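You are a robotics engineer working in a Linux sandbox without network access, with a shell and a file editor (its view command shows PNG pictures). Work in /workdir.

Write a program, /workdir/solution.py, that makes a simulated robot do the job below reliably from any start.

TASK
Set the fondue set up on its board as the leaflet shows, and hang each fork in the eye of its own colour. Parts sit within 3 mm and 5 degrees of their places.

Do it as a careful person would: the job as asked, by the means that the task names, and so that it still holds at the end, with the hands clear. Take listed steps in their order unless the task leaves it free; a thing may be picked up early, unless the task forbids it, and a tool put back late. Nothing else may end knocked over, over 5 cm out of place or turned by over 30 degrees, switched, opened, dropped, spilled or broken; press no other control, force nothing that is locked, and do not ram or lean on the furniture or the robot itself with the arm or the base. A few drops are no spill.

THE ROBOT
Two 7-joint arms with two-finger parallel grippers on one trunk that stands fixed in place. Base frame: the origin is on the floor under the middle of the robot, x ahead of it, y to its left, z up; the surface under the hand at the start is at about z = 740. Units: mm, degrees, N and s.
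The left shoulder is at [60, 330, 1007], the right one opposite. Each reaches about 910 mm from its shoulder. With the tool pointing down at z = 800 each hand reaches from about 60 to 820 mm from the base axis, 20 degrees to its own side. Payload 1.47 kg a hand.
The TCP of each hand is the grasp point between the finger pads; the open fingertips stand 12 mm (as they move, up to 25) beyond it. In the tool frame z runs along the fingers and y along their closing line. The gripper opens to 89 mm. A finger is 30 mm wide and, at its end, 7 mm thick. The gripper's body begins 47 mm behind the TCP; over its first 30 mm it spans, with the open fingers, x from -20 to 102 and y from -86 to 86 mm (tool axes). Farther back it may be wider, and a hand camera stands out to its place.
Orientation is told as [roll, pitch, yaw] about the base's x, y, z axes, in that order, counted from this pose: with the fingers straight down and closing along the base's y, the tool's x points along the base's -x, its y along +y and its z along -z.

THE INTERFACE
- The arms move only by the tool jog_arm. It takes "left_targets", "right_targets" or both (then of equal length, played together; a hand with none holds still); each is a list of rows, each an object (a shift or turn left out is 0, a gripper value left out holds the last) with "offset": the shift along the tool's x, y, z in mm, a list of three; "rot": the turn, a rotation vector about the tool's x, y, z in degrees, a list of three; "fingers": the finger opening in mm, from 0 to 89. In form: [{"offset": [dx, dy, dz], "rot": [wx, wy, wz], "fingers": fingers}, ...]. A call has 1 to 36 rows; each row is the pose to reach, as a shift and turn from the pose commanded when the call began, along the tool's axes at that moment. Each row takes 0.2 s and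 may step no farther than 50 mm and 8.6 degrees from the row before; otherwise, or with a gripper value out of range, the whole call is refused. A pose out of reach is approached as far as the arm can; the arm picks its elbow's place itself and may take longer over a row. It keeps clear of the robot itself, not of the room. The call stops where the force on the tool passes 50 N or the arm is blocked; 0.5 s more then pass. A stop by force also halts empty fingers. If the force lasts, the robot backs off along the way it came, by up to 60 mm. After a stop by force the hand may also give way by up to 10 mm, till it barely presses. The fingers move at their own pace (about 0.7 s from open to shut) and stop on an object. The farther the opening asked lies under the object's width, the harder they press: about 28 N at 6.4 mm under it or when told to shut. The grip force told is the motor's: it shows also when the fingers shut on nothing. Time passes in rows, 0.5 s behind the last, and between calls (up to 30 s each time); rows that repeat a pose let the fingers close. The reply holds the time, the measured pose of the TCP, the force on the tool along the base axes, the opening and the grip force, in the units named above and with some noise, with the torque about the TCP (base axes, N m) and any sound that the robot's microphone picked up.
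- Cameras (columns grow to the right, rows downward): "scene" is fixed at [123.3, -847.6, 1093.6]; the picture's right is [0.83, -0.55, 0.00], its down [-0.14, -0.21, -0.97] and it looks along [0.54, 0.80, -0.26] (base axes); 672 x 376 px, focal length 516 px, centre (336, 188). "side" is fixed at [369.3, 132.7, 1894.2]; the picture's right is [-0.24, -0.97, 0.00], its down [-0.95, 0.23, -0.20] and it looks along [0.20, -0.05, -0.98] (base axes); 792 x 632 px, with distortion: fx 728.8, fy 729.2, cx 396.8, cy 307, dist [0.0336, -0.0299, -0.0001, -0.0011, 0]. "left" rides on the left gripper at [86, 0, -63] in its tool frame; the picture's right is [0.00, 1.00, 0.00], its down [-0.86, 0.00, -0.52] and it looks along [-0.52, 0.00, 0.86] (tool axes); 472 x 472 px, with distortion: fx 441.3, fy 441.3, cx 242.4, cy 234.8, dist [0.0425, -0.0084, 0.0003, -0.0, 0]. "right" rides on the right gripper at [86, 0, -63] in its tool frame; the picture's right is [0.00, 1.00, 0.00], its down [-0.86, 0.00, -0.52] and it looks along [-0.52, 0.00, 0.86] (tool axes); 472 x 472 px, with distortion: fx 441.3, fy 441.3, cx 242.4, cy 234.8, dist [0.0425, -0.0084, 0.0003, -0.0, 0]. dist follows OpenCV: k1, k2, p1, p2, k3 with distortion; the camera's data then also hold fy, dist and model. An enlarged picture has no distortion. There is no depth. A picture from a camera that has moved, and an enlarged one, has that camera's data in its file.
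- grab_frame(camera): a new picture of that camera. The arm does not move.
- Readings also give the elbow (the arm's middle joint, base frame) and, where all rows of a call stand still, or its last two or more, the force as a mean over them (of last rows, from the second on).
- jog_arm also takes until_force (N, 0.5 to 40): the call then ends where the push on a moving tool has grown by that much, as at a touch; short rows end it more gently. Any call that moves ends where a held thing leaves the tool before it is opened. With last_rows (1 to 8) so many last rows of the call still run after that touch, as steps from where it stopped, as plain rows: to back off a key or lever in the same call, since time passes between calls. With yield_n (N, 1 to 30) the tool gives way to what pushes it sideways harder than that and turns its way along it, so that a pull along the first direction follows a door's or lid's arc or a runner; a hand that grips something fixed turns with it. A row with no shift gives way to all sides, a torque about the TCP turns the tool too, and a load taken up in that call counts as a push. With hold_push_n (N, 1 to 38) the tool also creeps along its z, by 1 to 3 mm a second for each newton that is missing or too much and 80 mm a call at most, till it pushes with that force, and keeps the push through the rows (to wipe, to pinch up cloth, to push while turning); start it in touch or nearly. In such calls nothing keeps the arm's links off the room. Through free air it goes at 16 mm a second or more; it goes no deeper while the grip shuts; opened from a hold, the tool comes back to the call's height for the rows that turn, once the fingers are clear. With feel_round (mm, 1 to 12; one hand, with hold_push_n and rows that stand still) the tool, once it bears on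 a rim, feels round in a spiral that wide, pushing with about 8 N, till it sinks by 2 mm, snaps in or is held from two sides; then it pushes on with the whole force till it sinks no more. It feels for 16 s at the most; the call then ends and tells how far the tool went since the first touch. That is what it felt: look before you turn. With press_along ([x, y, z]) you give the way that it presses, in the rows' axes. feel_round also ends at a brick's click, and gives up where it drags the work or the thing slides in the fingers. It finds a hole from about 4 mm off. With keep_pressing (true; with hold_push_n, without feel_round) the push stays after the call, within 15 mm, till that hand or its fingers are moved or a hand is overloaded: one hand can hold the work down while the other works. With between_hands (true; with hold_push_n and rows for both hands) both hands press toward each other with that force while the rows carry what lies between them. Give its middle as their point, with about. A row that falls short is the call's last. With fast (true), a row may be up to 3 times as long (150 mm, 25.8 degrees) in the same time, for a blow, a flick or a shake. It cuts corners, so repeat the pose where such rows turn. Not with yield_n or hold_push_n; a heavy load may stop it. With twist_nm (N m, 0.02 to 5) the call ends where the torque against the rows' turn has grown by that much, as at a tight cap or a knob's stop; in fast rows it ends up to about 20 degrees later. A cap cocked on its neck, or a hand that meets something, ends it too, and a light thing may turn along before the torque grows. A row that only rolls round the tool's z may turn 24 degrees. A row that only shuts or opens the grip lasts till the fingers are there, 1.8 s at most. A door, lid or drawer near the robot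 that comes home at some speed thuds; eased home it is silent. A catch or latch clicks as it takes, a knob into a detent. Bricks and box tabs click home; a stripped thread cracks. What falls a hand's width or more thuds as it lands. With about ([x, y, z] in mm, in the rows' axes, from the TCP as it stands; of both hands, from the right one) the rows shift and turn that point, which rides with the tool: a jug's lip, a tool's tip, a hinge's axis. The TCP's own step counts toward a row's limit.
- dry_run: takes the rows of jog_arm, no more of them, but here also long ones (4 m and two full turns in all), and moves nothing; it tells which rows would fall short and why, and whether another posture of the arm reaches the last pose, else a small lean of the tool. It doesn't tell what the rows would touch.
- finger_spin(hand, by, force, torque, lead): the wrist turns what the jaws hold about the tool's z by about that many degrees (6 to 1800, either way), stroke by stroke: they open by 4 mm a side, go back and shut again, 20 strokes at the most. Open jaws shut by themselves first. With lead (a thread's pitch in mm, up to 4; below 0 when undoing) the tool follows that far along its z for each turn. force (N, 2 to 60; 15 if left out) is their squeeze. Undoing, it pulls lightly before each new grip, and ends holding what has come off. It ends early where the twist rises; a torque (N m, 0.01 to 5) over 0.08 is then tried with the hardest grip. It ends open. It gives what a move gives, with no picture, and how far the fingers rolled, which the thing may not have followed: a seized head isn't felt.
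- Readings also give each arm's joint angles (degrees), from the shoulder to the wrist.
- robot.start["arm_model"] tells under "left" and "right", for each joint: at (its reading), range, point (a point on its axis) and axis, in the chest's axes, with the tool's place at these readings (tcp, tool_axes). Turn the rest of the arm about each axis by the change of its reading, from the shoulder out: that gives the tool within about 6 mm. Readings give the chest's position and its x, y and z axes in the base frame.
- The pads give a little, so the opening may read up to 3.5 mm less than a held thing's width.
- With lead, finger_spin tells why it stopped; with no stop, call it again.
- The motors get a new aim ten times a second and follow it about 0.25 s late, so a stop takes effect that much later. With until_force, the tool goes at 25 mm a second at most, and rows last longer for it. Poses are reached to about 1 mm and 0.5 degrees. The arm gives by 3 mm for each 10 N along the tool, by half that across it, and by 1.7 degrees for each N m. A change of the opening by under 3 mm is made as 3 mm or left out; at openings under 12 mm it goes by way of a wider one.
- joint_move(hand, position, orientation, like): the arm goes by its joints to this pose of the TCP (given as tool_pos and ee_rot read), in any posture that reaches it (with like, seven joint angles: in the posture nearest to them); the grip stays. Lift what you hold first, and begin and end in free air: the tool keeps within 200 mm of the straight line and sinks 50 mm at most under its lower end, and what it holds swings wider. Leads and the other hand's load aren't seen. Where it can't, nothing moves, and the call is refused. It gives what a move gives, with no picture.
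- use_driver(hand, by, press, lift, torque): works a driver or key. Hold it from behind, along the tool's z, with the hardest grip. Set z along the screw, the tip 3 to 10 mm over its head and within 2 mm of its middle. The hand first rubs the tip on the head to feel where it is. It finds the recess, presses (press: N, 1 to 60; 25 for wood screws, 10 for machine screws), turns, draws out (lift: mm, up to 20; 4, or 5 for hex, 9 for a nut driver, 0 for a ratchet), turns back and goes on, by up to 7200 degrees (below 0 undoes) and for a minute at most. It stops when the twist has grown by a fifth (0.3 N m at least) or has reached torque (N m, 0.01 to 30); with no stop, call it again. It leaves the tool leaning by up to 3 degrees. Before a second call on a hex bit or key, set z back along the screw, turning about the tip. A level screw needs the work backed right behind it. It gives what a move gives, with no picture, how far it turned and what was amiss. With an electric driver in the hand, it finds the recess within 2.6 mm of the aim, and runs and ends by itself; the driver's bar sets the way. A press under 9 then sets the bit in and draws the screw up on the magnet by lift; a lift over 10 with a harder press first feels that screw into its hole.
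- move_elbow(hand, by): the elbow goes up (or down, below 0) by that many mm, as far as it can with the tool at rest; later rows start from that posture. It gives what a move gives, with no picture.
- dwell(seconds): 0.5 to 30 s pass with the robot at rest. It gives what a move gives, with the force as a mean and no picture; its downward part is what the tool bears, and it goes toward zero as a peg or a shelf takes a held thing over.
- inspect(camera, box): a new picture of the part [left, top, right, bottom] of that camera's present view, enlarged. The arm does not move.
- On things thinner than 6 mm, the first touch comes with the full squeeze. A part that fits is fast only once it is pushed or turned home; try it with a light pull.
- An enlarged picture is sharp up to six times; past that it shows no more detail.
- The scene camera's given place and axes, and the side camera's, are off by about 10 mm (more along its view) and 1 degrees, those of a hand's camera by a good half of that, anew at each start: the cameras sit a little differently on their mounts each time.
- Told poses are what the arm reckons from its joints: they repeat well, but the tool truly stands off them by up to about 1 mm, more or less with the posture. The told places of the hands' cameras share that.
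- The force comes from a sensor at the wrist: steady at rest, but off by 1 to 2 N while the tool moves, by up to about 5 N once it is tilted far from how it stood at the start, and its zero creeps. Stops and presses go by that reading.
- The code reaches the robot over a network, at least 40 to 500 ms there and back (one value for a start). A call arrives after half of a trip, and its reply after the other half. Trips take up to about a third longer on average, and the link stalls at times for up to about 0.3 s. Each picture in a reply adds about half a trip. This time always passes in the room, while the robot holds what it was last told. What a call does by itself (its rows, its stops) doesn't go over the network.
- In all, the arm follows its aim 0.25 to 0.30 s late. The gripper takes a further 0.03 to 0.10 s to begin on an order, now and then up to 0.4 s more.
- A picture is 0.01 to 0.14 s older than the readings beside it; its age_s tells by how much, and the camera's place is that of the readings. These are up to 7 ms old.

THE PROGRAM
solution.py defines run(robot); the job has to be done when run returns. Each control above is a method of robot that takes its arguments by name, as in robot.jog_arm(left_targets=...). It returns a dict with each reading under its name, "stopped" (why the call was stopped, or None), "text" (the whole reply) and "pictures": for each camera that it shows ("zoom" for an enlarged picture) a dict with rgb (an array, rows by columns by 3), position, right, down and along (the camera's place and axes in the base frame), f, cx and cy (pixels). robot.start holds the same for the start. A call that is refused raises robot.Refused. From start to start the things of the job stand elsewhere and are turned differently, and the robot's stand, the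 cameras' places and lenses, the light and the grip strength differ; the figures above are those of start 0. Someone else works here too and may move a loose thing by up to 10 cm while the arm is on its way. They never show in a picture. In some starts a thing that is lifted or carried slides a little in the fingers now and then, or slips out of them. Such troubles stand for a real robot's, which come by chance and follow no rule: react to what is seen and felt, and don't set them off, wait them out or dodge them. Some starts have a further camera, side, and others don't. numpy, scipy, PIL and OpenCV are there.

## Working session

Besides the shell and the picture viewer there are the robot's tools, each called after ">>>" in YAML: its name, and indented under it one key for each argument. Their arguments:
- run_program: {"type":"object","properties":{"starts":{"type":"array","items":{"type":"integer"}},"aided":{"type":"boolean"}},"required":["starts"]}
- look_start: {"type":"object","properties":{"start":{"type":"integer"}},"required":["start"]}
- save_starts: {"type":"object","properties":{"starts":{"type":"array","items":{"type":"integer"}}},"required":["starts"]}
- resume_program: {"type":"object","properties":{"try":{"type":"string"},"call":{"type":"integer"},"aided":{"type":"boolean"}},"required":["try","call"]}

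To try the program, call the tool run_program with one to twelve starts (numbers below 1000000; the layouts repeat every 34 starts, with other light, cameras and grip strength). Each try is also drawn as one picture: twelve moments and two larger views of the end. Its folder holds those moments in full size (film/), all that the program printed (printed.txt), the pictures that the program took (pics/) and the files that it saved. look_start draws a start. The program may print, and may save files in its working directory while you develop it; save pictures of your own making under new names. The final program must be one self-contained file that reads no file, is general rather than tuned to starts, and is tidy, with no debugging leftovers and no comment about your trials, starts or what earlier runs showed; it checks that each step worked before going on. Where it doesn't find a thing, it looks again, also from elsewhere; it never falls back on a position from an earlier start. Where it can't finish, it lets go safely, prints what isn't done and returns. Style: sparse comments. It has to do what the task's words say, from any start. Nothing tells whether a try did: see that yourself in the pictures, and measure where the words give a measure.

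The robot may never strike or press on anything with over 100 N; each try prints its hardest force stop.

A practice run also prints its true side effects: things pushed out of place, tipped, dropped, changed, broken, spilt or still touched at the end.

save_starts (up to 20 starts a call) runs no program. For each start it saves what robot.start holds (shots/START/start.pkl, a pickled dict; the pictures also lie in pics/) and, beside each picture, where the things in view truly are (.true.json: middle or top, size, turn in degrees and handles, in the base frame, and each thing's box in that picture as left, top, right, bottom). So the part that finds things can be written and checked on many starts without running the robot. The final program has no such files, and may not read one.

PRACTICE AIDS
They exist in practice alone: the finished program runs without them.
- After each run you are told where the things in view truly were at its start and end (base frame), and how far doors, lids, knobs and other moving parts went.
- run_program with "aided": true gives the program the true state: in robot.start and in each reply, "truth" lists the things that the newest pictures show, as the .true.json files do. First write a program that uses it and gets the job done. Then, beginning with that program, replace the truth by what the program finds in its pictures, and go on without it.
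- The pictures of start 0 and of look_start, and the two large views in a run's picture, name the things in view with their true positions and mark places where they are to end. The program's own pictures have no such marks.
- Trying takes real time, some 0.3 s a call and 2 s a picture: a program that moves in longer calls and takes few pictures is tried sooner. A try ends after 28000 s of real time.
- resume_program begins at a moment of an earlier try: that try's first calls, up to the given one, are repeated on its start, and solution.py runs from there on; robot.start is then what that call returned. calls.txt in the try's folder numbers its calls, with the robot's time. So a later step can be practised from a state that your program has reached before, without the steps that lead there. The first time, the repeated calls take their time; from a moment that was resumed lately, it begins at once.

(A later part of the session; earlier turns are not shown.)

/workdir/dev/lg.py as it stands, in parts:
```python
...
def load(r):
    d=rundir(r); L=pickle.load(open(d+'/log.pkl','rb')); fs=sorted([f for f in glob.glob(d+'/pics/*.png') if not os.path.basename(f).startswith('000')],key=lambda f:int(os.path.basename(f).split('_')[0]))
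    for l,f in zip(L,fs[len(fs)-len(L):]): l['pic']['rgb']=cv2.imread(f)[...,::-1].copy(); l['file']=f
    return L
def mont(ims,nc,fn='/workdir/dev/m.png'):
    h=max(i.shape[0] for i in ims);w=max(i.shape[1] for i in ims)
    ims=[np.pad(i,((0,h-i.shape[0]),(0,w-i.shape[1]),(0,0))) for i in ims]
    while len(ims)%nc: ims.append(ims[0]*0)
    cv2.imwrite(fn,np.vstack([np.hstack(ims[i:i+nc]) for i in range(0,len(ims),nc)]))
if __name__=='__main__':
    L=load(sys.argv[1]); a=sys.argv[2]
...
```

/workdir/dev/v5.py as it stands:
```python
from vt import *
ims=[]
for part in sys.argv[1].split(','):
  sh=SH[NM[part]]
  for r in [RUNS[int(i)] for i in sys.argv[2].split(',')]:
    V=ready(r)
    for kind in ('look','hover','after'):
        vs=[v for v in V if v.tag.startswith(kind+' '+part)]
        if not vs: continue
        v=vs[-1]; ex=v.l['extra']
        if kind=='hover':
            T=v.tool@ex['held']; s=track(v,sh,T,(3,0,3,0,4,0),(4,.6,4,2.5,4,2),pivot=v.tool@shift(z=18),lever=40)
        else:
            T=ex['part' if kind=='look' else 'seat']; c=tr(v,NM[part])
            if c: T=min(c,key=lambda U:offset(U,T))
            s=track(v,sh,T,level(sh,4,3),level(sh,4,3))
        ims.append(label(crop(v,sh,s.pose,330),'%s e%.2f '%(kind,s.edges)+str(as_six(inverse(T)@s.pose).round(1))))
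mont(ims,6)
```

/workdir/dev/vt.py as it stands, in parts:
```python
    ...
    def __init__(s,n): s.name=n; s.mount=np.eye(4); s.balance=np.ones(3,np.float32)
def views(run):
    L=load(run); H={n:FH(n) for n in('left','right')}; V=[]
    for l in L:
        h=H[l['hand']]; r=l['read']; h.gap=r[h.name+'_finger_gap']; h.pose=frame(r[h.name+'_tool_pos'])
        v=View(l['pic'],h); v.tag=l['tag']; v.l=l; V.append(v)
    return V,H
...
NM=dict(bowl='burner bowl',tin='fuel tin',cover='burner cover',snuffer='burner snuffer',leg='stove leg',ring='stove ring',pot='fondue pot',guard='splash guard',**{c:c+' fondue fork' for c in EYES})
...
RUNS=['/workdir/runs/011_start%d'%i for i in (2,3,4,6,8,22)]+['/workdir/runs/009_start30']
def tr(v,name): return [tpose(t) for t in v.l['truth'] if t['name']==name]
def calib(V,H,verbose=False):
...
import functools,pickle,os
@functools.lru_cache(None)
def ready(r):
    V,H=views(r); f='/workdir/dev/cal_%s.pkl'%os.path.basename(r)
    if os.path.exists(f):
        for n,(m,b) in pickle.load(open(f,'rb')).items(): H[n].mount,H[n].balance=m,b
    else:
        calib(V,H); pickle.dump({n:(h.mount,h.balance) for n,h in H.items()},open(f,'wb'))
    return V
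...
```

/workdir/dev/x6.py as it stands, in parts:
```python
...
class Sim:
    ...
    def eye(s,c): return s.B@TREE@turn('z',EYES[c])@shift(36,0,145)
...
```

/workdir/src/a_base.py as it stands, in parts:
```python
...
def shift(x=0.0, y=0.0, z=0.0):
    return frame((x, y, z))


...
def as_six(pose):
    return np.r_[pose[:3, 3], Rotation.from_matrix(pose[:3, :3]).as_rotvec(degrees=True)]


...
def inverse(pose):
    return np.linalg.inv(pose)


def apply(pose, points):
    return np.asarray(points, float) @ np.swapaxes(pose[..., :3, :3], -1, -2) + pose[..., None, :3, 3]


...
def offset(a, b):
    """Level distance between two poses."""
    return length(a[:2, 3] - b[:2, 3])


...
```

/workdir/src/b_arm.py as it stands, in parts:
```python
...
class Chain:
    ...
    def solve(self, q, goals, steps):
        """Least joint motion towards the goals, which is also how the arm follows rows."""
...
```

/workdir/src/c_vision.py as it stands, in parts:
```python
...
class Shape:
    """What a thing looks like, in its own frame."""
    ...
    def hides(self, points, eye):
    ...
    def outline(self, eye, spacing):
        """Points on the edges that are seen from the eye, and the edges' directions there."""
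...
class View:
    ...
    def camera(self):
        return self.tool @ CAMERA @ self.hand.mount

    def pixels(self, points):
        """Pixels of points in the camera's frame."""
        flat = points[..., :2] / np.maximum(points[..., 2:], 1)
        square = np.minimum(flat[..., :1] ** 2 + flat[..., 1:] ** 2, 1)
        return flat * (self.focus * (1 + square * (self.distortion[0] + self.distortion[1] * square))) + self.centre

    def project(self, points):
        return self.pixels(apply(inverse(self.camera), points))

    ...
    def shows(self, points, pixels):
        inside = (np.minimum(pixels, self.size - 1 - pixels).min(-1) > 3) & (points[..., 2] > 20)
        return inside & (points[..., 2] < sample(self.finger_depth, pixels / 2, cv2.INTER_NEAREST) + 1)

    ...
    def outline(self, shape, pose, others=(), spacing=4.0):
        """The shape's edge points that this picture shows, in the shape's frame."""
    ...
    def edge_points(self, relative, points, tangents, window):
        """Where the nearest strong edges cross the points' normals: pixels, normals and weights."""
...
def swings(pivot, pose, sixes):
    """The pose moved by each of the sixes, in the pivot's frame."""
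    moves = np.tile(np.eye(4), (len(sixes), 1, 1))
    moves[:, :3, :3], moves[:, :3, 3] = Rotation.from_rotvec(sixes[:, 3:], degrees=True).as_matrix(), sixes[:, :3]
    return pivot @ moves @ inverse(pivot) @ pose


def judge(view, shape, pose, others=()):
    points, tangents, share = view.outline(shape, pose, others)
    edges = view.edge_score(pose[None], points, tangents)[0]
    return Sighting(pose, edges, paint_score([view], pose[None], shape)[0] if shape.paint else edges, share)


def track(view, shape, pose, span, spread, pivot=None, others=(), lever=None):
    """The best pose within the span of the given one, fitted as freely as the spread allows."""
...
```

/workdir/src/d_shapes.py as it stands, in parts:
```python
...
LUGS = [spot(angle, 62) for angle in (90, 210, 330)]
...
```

View /workdir/dev/m.png

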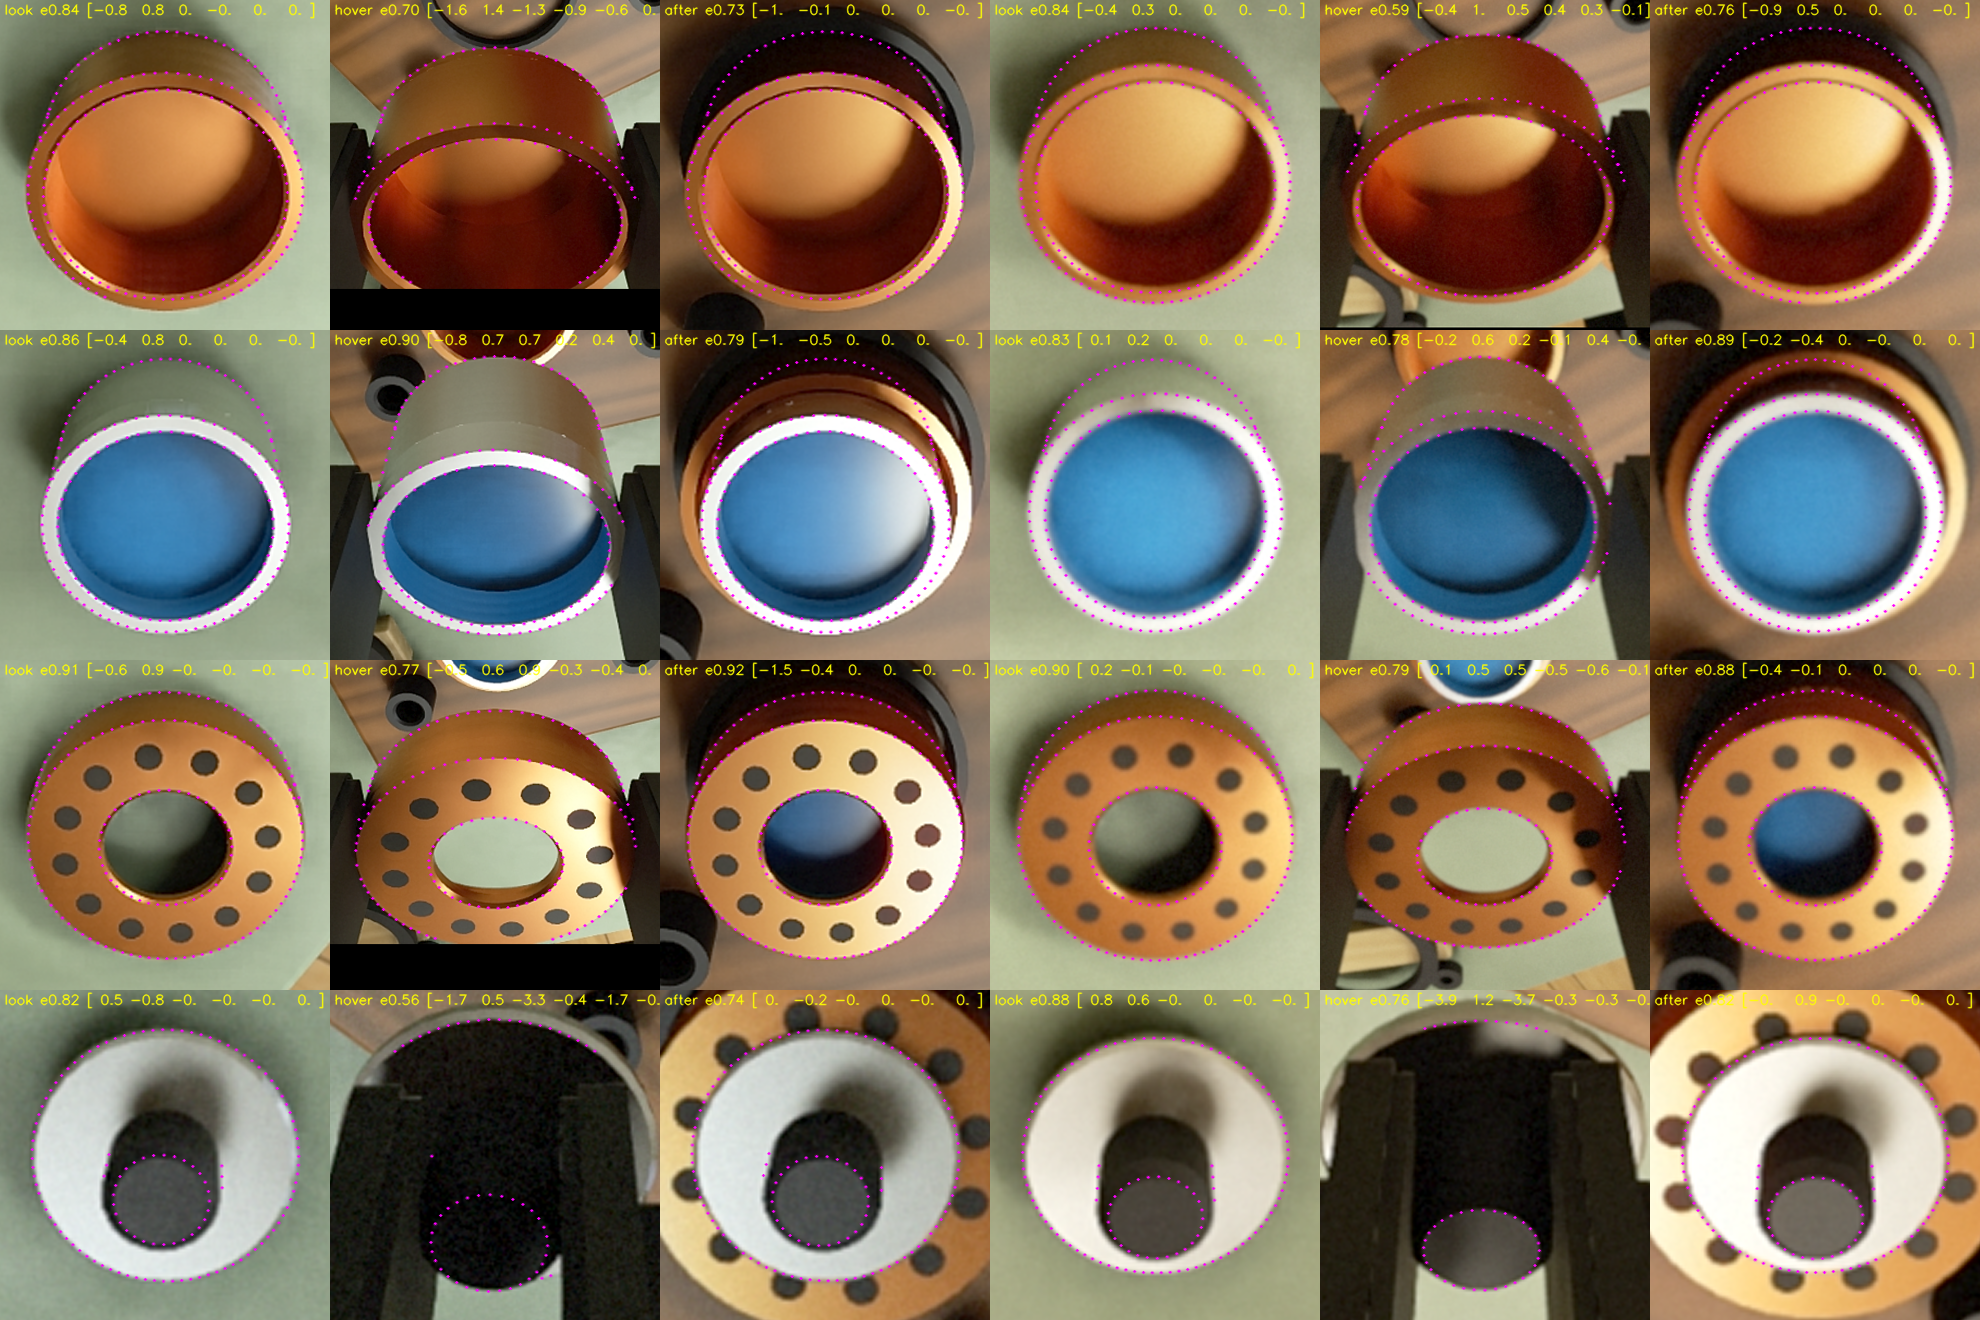

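```bash
cd /workdir/dev && cat > v6.py <<'EOF'
from vt import *
def samples(part):
    out=[]
    for r in RUNS[:6]:
        for v in ready(r):
            k=v.tag.split()
            if len(k)<2 or not k[1].startswith(part): continue
            ex=v.l['extra']
            if k[0] in('hover','lift'):
                if v.gap<4: continue
                out.append([v,v.tool@ex['held'],v.tool@shift(z=18),np.array((1,.7,1,1.5,1.5,1.5) if part not in('pot','ring') else (1,1,1,4,4,2))])
            elif k[0]=='look' and part!='leg' or k[0]=='after' and part in('guard','ring','pot'):
                c=tr(v,NM[part])
                if not c: continue
                T=min(c,key=lambda U:offset(U,ex.get('part',ex.get('seat')))); 
                if part in('ring','pot') and k[0]=='after' and offset(T,ex['seat'])>3: continue
                out.append([v,T,shift(*T[:3,3]),np.array((1,1,.5,.2,.2,1 if part in('ring','pot') else 1e-3))])
    return out
def fit(part,build,p0,sig=1.0):
    S=samples(part); p=np.array(p0,float); N=[np.zeros(6) for _ in S]
    for it in range(7):
        sh=build(p); A=np.diag(np.full(len(p),sig**-2.)); b=A@(np.array(p0)-p); es=[]
        for i,(v,T,piv,sp) in enumerate(S):
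            ar=lambda six:(swings(piv,T,six[None])[0],np.eye(4))
            if it==0:
                s=track(v,sh,T,np.minimum(sp,2)*(1,1,0,0,0,0)*2+((0,0,0,3,0,0) if part=='pot' else 0),sp,pivot=piv,lever=40); N[i]=as_six(inverse(piv)@s.pose@inverse(T)@piv)
            pose=ar(N[i])[0]; eye=apply(inverse(pose),v.camera[None,:3,3])[0]
            # points with identical count for perturbed params
            def pts(q):
                s2=build(q); s2.tubes=[]; return s2.outline(eye,1e-3)
            P,Tg=pts(p); rel=inverse(v.camera)@pose; seen=apply(rel,P); keep=v.shows(seen,v.pixels(seen))&~sh.hides(P,eye)
            if keep.sum()<10: continue
            goal,nrm,w=v.edge_points(rel,P[keep],Tg[keep],3 if it<3 else 2)
            f=lambda six,P:((v.project(apply(ar(six)[0],P[keep]))-goal)*nrm).sum(1)
            m=f(N[i],P); J=np.array([f(N[i]+.01*a,P)-m for a in np.eye(6)]).T/.01; Jp=np.array([f(N[i],pts(p+.01*a)[0])-m for a in np.eye(len(p))]).T/.01
            w=.05*w/(1+(m/.7)**2); H=J.T@(J*w[:,None])+np.diag(sp**-2.); g=J.T@(w*m)+N[i]/sp**2; C=J.T@(Jp*w[:,None]); Hi=np.linalg.inv(H)
            A+=Jp.T@(Jp*w[:,None])-C.T@Hi@C; b+=-(Jp.T@(w*m)-C.T@Hi@g); N[i]=N[i]-Hi@g; es.append(judge(v,sh,pose).edges)
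        p=p+np.linalg.solve(A,b)
    print(part,len(S),'edges %.2f'%np.mean(es),p.round(2),'+-',np.sqrt(np.diag(np.linalg.inv(A))).round(2)); return p
B=dict(
bowl=(lambda p:Shape(rims=[(p[0],p[1]),(p[2],p[3]),(p[4],p[5])],tubes=[(25,28.9,0,25.7),(0,28.9,0,3)],walls=[(p[6],1,25)]),[29,25.5,25.7,26,29,1,29]),
tin=(lambda p:Shape(rims=[(p[0],p[1]),(p[2],p[3]),(p[4],p[5])],tubes=[(0,23.2,0,31.7)],walls=[(p[6],1,31)]),[23.5,31.7,20.5,32,23.5,.5,23.5]),
cover=(lambda p:Shape(rims=[(p[0],p[1]),(p[2],p[3]),(p[4],p[5])],tubes=[(13,28.5,0,13.7)],walls=[(p[6],1,13)]),[28.2,14,13.7,14,29,.5,29]),
snuffer=(lambda p:Shape(rims=[(p[0],p[1]),(p[2],p[3]),(p[4],p[5]),(p[6],p[7])],tubes=[(0,18.7,6,8.8),(0,7.8,8,22.7)],walls=[(p[8],10,22)]),[18.3,9,19,6.5,6.5,24,8,22.5,8]),
leg=(lambda p:Shape(rims=[(p[0],p[1]),(p[2],p[3]),(p[4],p[5]),(p[6],p[7])],tubes=[(0,5.9,0,69.3),(0,3.9,70,77.7)],walls=[(p[8],3,68)]),[2.7,80,4,78,6,69.5,6,1.5,6]),
ring=(lambda p:Shape(rims=[(p[0],p[1]),(p[2],p[3]),(p[4],p[5]),(p[8],p[9])]+[(r,8,*at) for at in LUGS for r in p[6:8]],tubes=[(43.7,53.7,0,8.2)]+[(5.1,11.2,0,8.2,*at) for at in LUGS]),[54,8,43.5,8,54,0,11.5,4.9,43.5,0]),
pot=(lambda p:Shape(rims=[(p[0],p[1]),(p[2],p[3])],tubes=[(62.5,65,50,67.5)],lines=[((70,s*p[4],p[6]),(124,s*p[5],p[7])) for s in(1,-1)]),[66,68,62,69,10,11.5,58,58]),
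guard=(lambda p:Shape(rims=[(p[0],p[1]),(p[2],p[3]),(p[4],p[5])],tubes=[(36.3,39,10,25.7)]),[68,11.5,39.5,26,36,26]))
if __name__=='__main__':
    for k in sys.argv[1].split(','): fit(k,*B[k])
EOF
(OMP_NUM_THREADS=1 python v6.py bowl,tin,cover,snuffer > /tmp/a.txt 2>&1 &  OMP_NUM_THREADS=1 python v6.py leg,ring,pot,guard; wait; cat /tmp/a.txt); OMP_NUM_THREADS=1 python v5.py leg,ring,pot,guard 2,4
```

```text
bash:  2770 Killed                     OMP_NUM_THREADS=1 python v6.py leg,ring,pot,guard
bash:  2769 Killed                     OMP_NUM_THREADS=1 python v6.py bowl,tin,cover,snuffer > /tmp/a.txt 2>&1
```

View /workdir/dev/m.png

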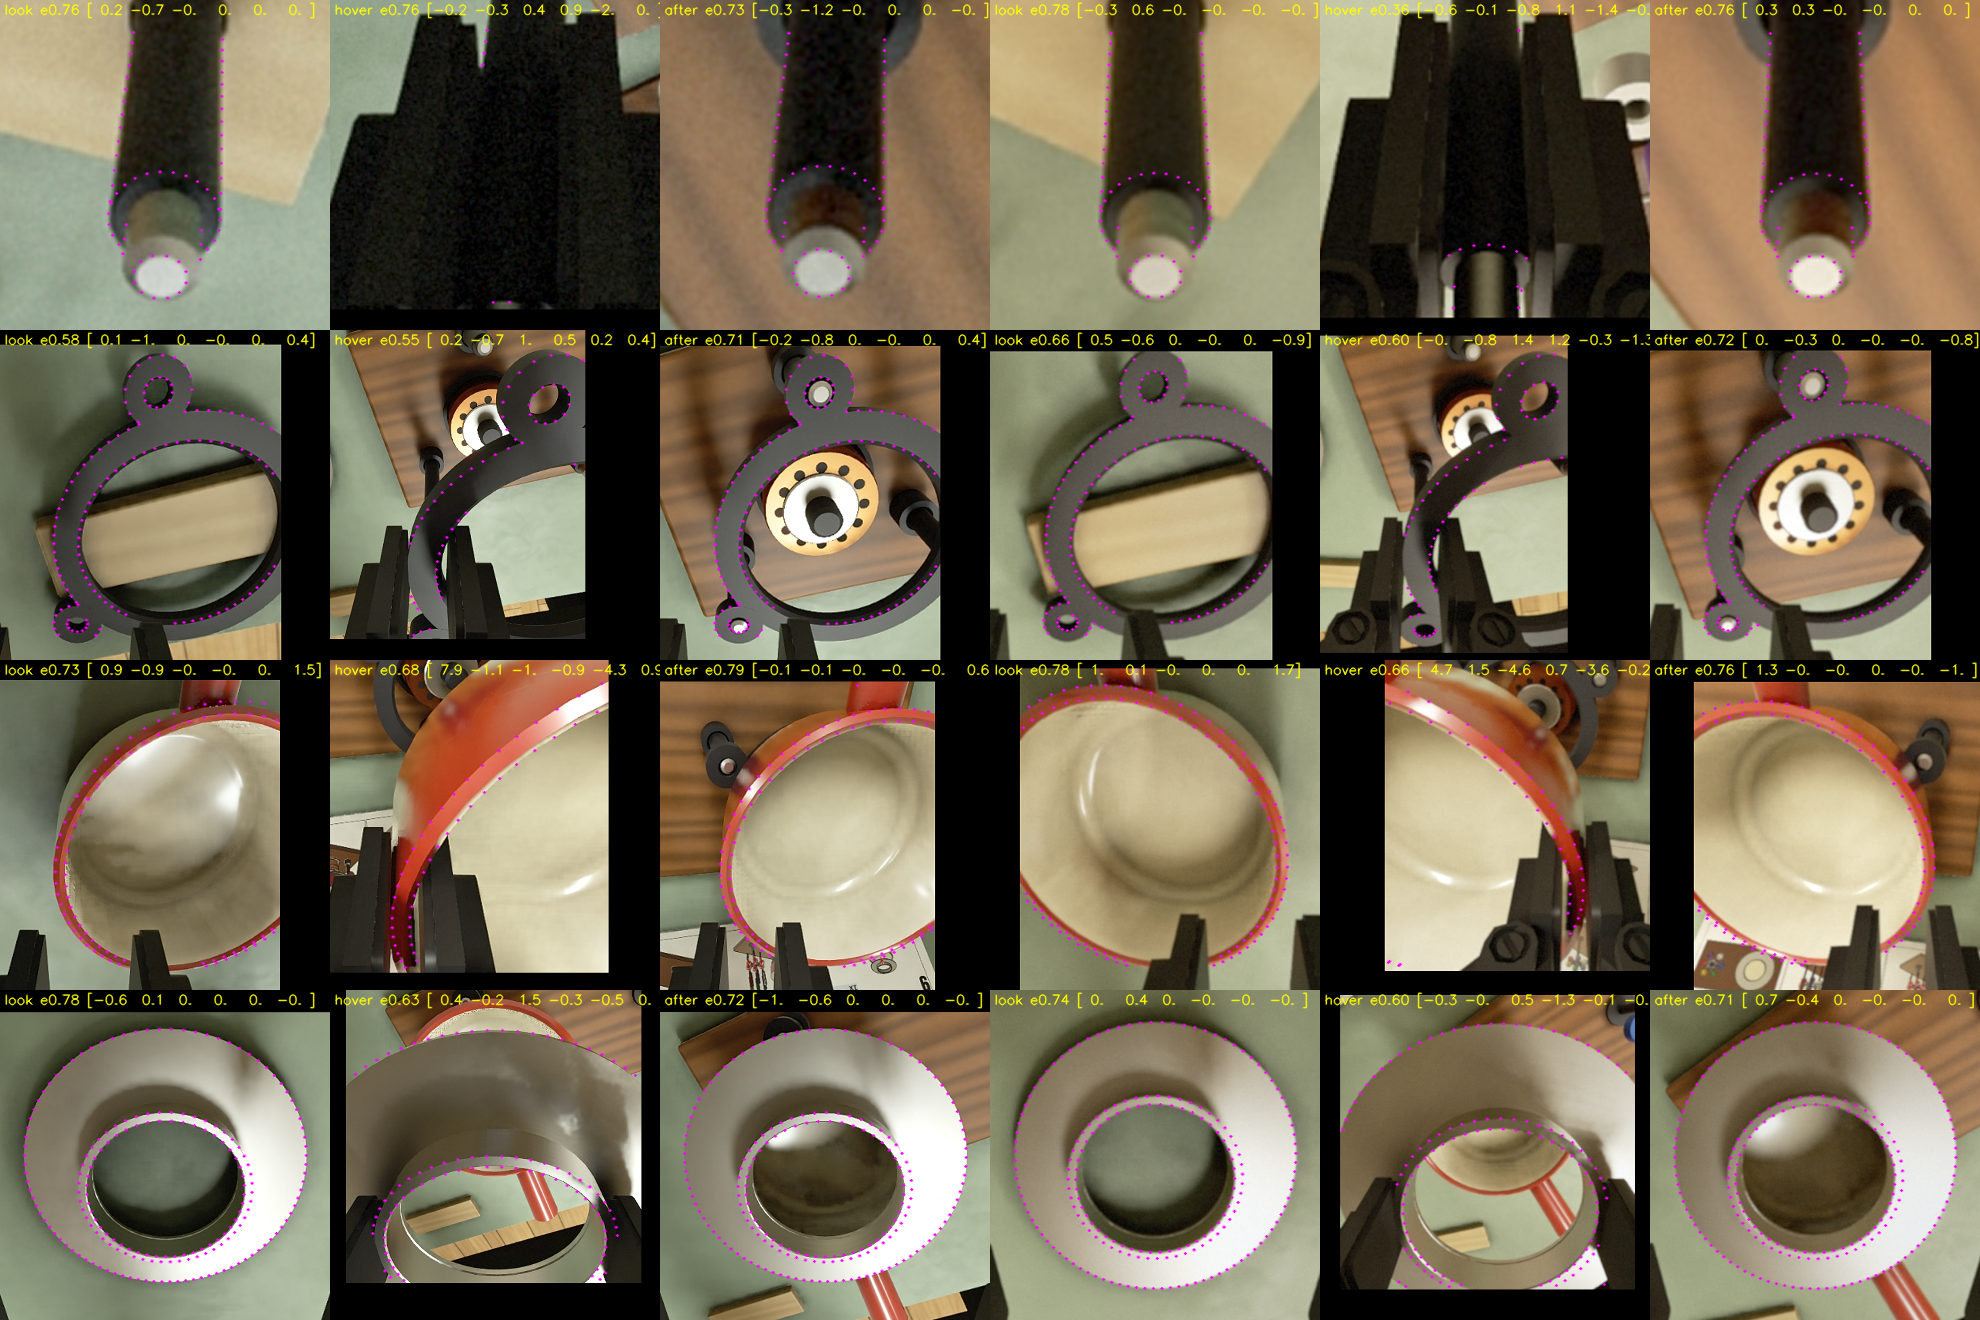

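```bash
cd /workdir/dev && free -m && cat /sys/fs/cgroup/memory.max 2>/dev/null; python - <<'EOF'
s=open('vt.py').read()
s=s.replace("def views(run):\n    L=load(run);","def views(run,want=None):\n    L=load(run);")
s=s.replace("    for l in L:\n        h=H[l['hand']]","    for l in L:\n        if want and not any(w in l['tag'] for w in want): continue\n        h=H[l['hand']]")
s=s.replace("@functools.lru_cache(None)\ndef ready(r):\n    V,H=views(r);","def ready(r,*want):\n    V,H=views(r,want);")
s=s.replace("        calib(V,H); pickle","        V2,H2=views(r,('survey','board')); calib(V2,H2)\n        for n in H: H[n].mount,H[n].balance=H2[n].mount,H2[n].balance\n        pickle")
open('vt.py','w').write(s)
for f in ('v5.py','v6.py'):
    s=open(f).read(); s=s.replace("ready(r)","ready(r,part)"); open(f,'w').write(s)
s=open('v6.py').read(); s=s.replace("[54,8,43.5,8,54,0,11.5,4.9,43.5,0]","[54,8,42.5,8,54,0,11.5,4.9,40,0]").replace("(43.7,53.7,0,8.2)","(42.7,53.7,0,8.2)").replace("[66,68,62,69,","[65,68,61.5,69,"); open('v6.py','w').write(s)
EOF
OMP_NUM_THREADS=1 python v6.py bowl,tin,cover,snuffer,leg,ring,pot,guard
```

```text
               total        used        free      shared  buff/cache   available
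Mem:            3984         316        3723          13         136        3667
Swap:              0           0           0
bowl 18 edges 0.78 [29.04 26.23 26.09 26.36 28.94  1.42 28.93] +- [0.08 0.31 0.08 0.31 0.12 0.42 0.09]
tin 18 edges 0.87 [23.55 32.26 20.41 32.11 23.53  1.56 23.51] +- [0.07 0.33 0.06 0.33 0.12 0.48 0.08]
cover 18 edges 0.83 [27.98 14.45 13.67 14.47 28.94  0.45 28.93] +- [0.08 0.32 0.05 0.32 0.11 0.4  0.09]
snuffer 18 edges 0.68 [18.15  9.33 18.68  5.95  6.14 24.73  7.89 22.4   7.86] +- [0.08 0.4  0.16 0.54 0.08 0.36 0.09 0.37 0.1 ]
leg 36 edges 0.62 [ 2.49 80.99  4.   79.29  5.81 71.13  5.9   1.91  5.9 ] +- [0.02 0.31 0.03 0.31 0.05 0.31 0.07 0.54 0.06]
ring 21 edges 0.53 [54.05  7.92 42.92  9.26 54.    0.06 11.54  4.93 40.32 -0.31] +- [0.08 0.18 0.09 0.19 0.14 0.44 0.04 0.03 0.14 0.34]
pot 22 edges 0.55 [65.76 66.62 62.39 66.19  9.71 11.66 57.83 58.07] +- [0.17 0.37 0.21 0.42 0.61 0.95 0.88 0.99]
guard 24 edges 0.68 [68.16 11.33 39.54 26.49 36.1  26.16] +- [0.15 0.37 0.1  0.35 0.09 0.31]
```

```bash
cd /workdir/dev && cat > v7.py <<'EOF'
from vt import *
ims=[]
for r,t in ((2,'hover ring'),(2,'after ring'),(1,'lift ring'),(0,'lift ring'),(2,'hover pot'),(1,'lift pot')):
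    v=ready(RUNS[r],t)[-1]; ims.append(cv2.resize((v.rgb[...,::-1]**.5*255).astype(np.uint8),None,fx=1.45,fy=1.45,interpolation=cv2.INTER_CUBIC))
mont(ims,3)
EOF
OMP_NUM_THREADS=1 python v7.py
```

```text
(no output)
```

View /workdir/dev/m.png

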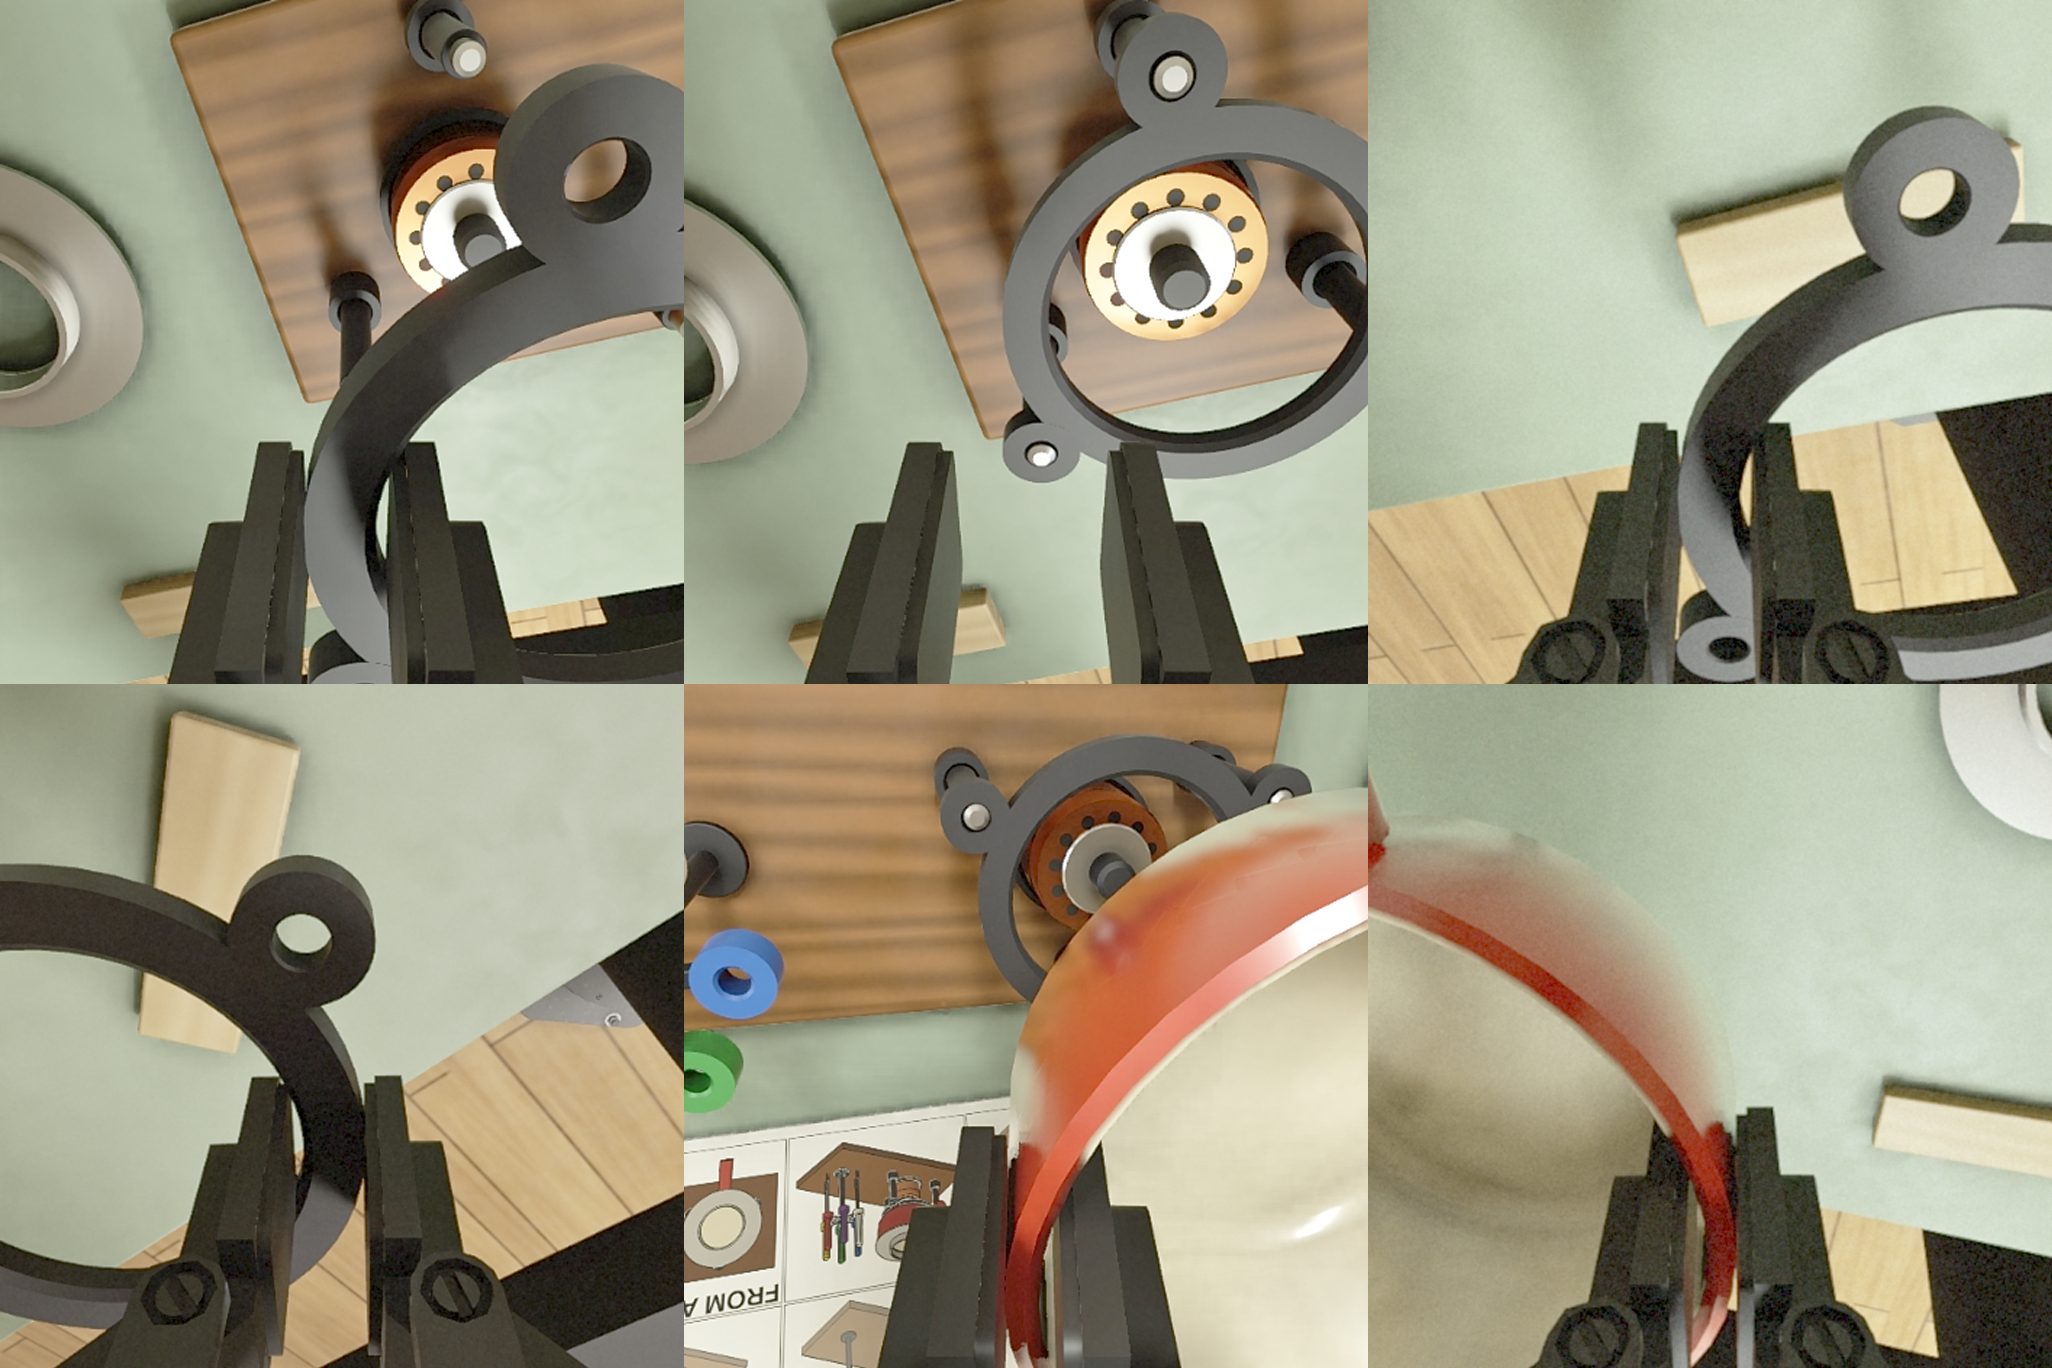

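```bash
cd /workdir/dev && python - <<'EOF'
s=open('v6.py').read()
s=s.replace("guard=(lambda","""ring2=(lambda p:Shape(rims=[(p[0],8),(p[0],0),(p[1],8),(p[2],p[3]),(p[2],0)]+[(r,z,*at) for at in LUGS for r in p[4:6] for z in (0,8)],tubes=[(43.7,53.7,0,8.2),(40.7,53.7,0,5.2)]+[(5.1,11.2,0,8.2,*at) for at in LUGS]),[54,43.5,40.5,5,11.5,4.9]),
pot2=(lambda p:Shape(rims=[(p[0],p[1]),(p[2],p[3])],tubes=[(62.5,64,50,66)],lines=[((70,s*p[4],p[6]),(124,s*p[5],p[7])) for s in(1,-1)]),[66,66,62,69.5,10,11.5,58,58]),
guard=(lambda""").replace("fit(k,*B[k])","fit(k.rstrip('2'),*B[k])")
open('v6.py','w').write(s)
EOF
OMP_NUM_THREADS=1 python v6.py ring2,pot2; grep -h -A1 -E "^(pot|ring)|hover exp" ../runs/011_start{2,4,6,8}/out.txt | grep -A3 -E "^pot" | head -30; grep -h -A6 -E "^pot" ../runs/011_start{2,4,6,8}/out.txt
```

```text
ring 21 edges 0.58 [54.03 43.91 40.49  3.36 11.56  4.94] +- [0.06 0.07 0.17 0.34 0.04 0.03]
pot 22 edges 0.64 [66.12 65.9  61.98 69.13  9.41 11.59 57.73 58.05] +- [0.16 0.35 0.16 0.35 0.55 0.92 0.86 0.99]
pot left az -46 tilt 31 spin 100 marg 30
  touch False gap 8.8 F [0.8 0.1 0. ] [ 0.4  0.1 -4.7] exp [684.5 404.5 915.1] ([688.0, 438.0, 950.0], 168.0, 4, [909.0, 991.0])
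  hover exp [674.8   1.9 931.1] ([641.0, 0.0, 965.0], -92.0, 3, [924.0, 1006.0])
  SLID
--
pot left az 36 tilt 10 spin -217 marg 30
  touch False gap 8.1 F [-0.4  1.1  0.3] [-0.3  0.3 -4.2] exp [477.3 564.6 915.9] ([501.0, 583.0, 951.0], 127.0, 2, [915.0, 988.0])
  hover exp [572.4 159.1 930.9] ([544.0, 159.0, 966.0], -91.0, 2, [930.0, 1003.0])
  SLID
--
pot left az 66 tilt 10 spin 98 marg 30
  touch False gap 7.3 F [ 0.1  0.7 -0.1] [-0.1  0.6 -4.8] exp [488.5 532.6 915.7] ([492.0, 560.0, 951.0], 173.0, 2, [915.0, 988.0])
  hover exp [676.8 157.5 930.7] ([648.0, 158.0, 964.0], -92.0, 2, [926.0, 1002.0])
  down True [0.5 0.3 2.4] [ 0.3  1.6 -1.3]
--
pot left az 3 tilt 10 spin -183 marg 30
  touch False gap 8.1 F [-0.3  0.  -0.2] [-0.1  1.  -5. ] exp [648.7 394.5 917.2] ([678.0, 394.0, 952.0], 92.0, 2, [914.0, 989.0])
  hover exp [610.  -38.5 932.1] ([580.0, -38.0, 966.0], -90.0, 2, [929.0, 1004.0])
  down False [ 1.2 -0.5  0.6] [-0.7  1.   2. ]
pot left az -46 tilt 31 spin 100 marg 30
  touch False gap 8.8 F [0.8 0.1 0. ] [ 0.4  0.1 -4.7] exp [684.5 404.5 915.1] ([688.0, 438.0, 950.0], 168.0, 4, [909.0, 991.0])
  hover exp [674.8   1.9 931.1] ([641.0, 0.0, 965.0], -92.0, 3, [924.0, 1006.0])
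  SLID
  down False [-0.4 -0.1 -4. ] [-0.4 -0.2 -4.1]
  seat [675.8   1.9 830. ] ([647.0, 4.0, 864.0], -92.0, 0, [829.0, 899.0])
guard left az -15 tilt 20 spin -17 marg 30
--
pot left az 36 tilt 10 spin -217 marg 30
  touch False gap 8.1 F [-0.4  1.1  0.3] [-0.3  0.3 -4.2] exp [477.3 564.6 915.9] ([501.0, 583.0, 951.0], 127.0, 2, [915.0, 988.0])
  hover exp [572.4 159.1 930.9] ([544.0, 159.0, 966.0], -91.0, 2, [930.0, 1003.0])
  SLID
  down False [ 0.9 -0.1 -0.7] [-0.2  0.6  2.7]
  seat [573.1 159.  830. ] ([543.0, 161.0, 864.0], -91.0, 0, [829.0, 899.0])
guard left az 0 tilt 0 spin -23 marg 30
--
pot left az 66 tilt 10 spin 98 marg 30
  touch False gap 7.3 F [ 0.1  0.7 -0.1] [-0.1  0.6 -4.8] exp [488.5 532.6 915.7] ([492.0, 560.0, 951.0], 173.0, 2, [915.0, 988.0])
  hover exp [676.8 157.5 930.7] ([648.0, 158.0, 964.0], -92.0, 2, [926.0, 1002.0])
  down True [0.5 0.3 2.4] [ 0.3  1.6 -1.3]
  seat [678.1 158.  830. ] ([650.0, 158.0, 864.0], -91.0, 0, [829.0, 899.0])
guard left az 15 tilt 0 spin -20 marg 30
  touch False gap 77.7 F [-0.1  0.7  0.3] [-0.2  0.6 -0.7] exp [722.3 380.6 928.6] ([722.0, 380.0, 942.0], -86.0, 0, [929.0, 955.0])
--
pot left az 3 tilt 10 spin -183 marg 30
  touch False gap 8.1 F [-0.3  0.  -0.2] [-0.1  1.  -5. ] exp [648.7 394.5 917.2] ([678.0, 394.0, 952.0], 92.0, 2, [914.0, 989.0])
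  hover exp [610.  -38.5 932.1] ([580.0, -38.0, 966.0], -90.0, 2, [929.0, 1004.0])
  down False [ 1.2 -0.5  0.6] [-0.7  1.   2. ]
  seat [610. -38. 830.] ([582.0, -38.0, 865.0], -90.0, 0, [830.0, 899.0])
guard left az -15 tilt 10 spin -18 marg 30
  touch False gap 78.3 F [ 0.1  0.5 -0.3] [-0.3  0.7 -1.6] exp [639.8 168.2 928.5] ([640.0, 168.0, 942.0], -99.0, 0, [929.0, 955.0])
```

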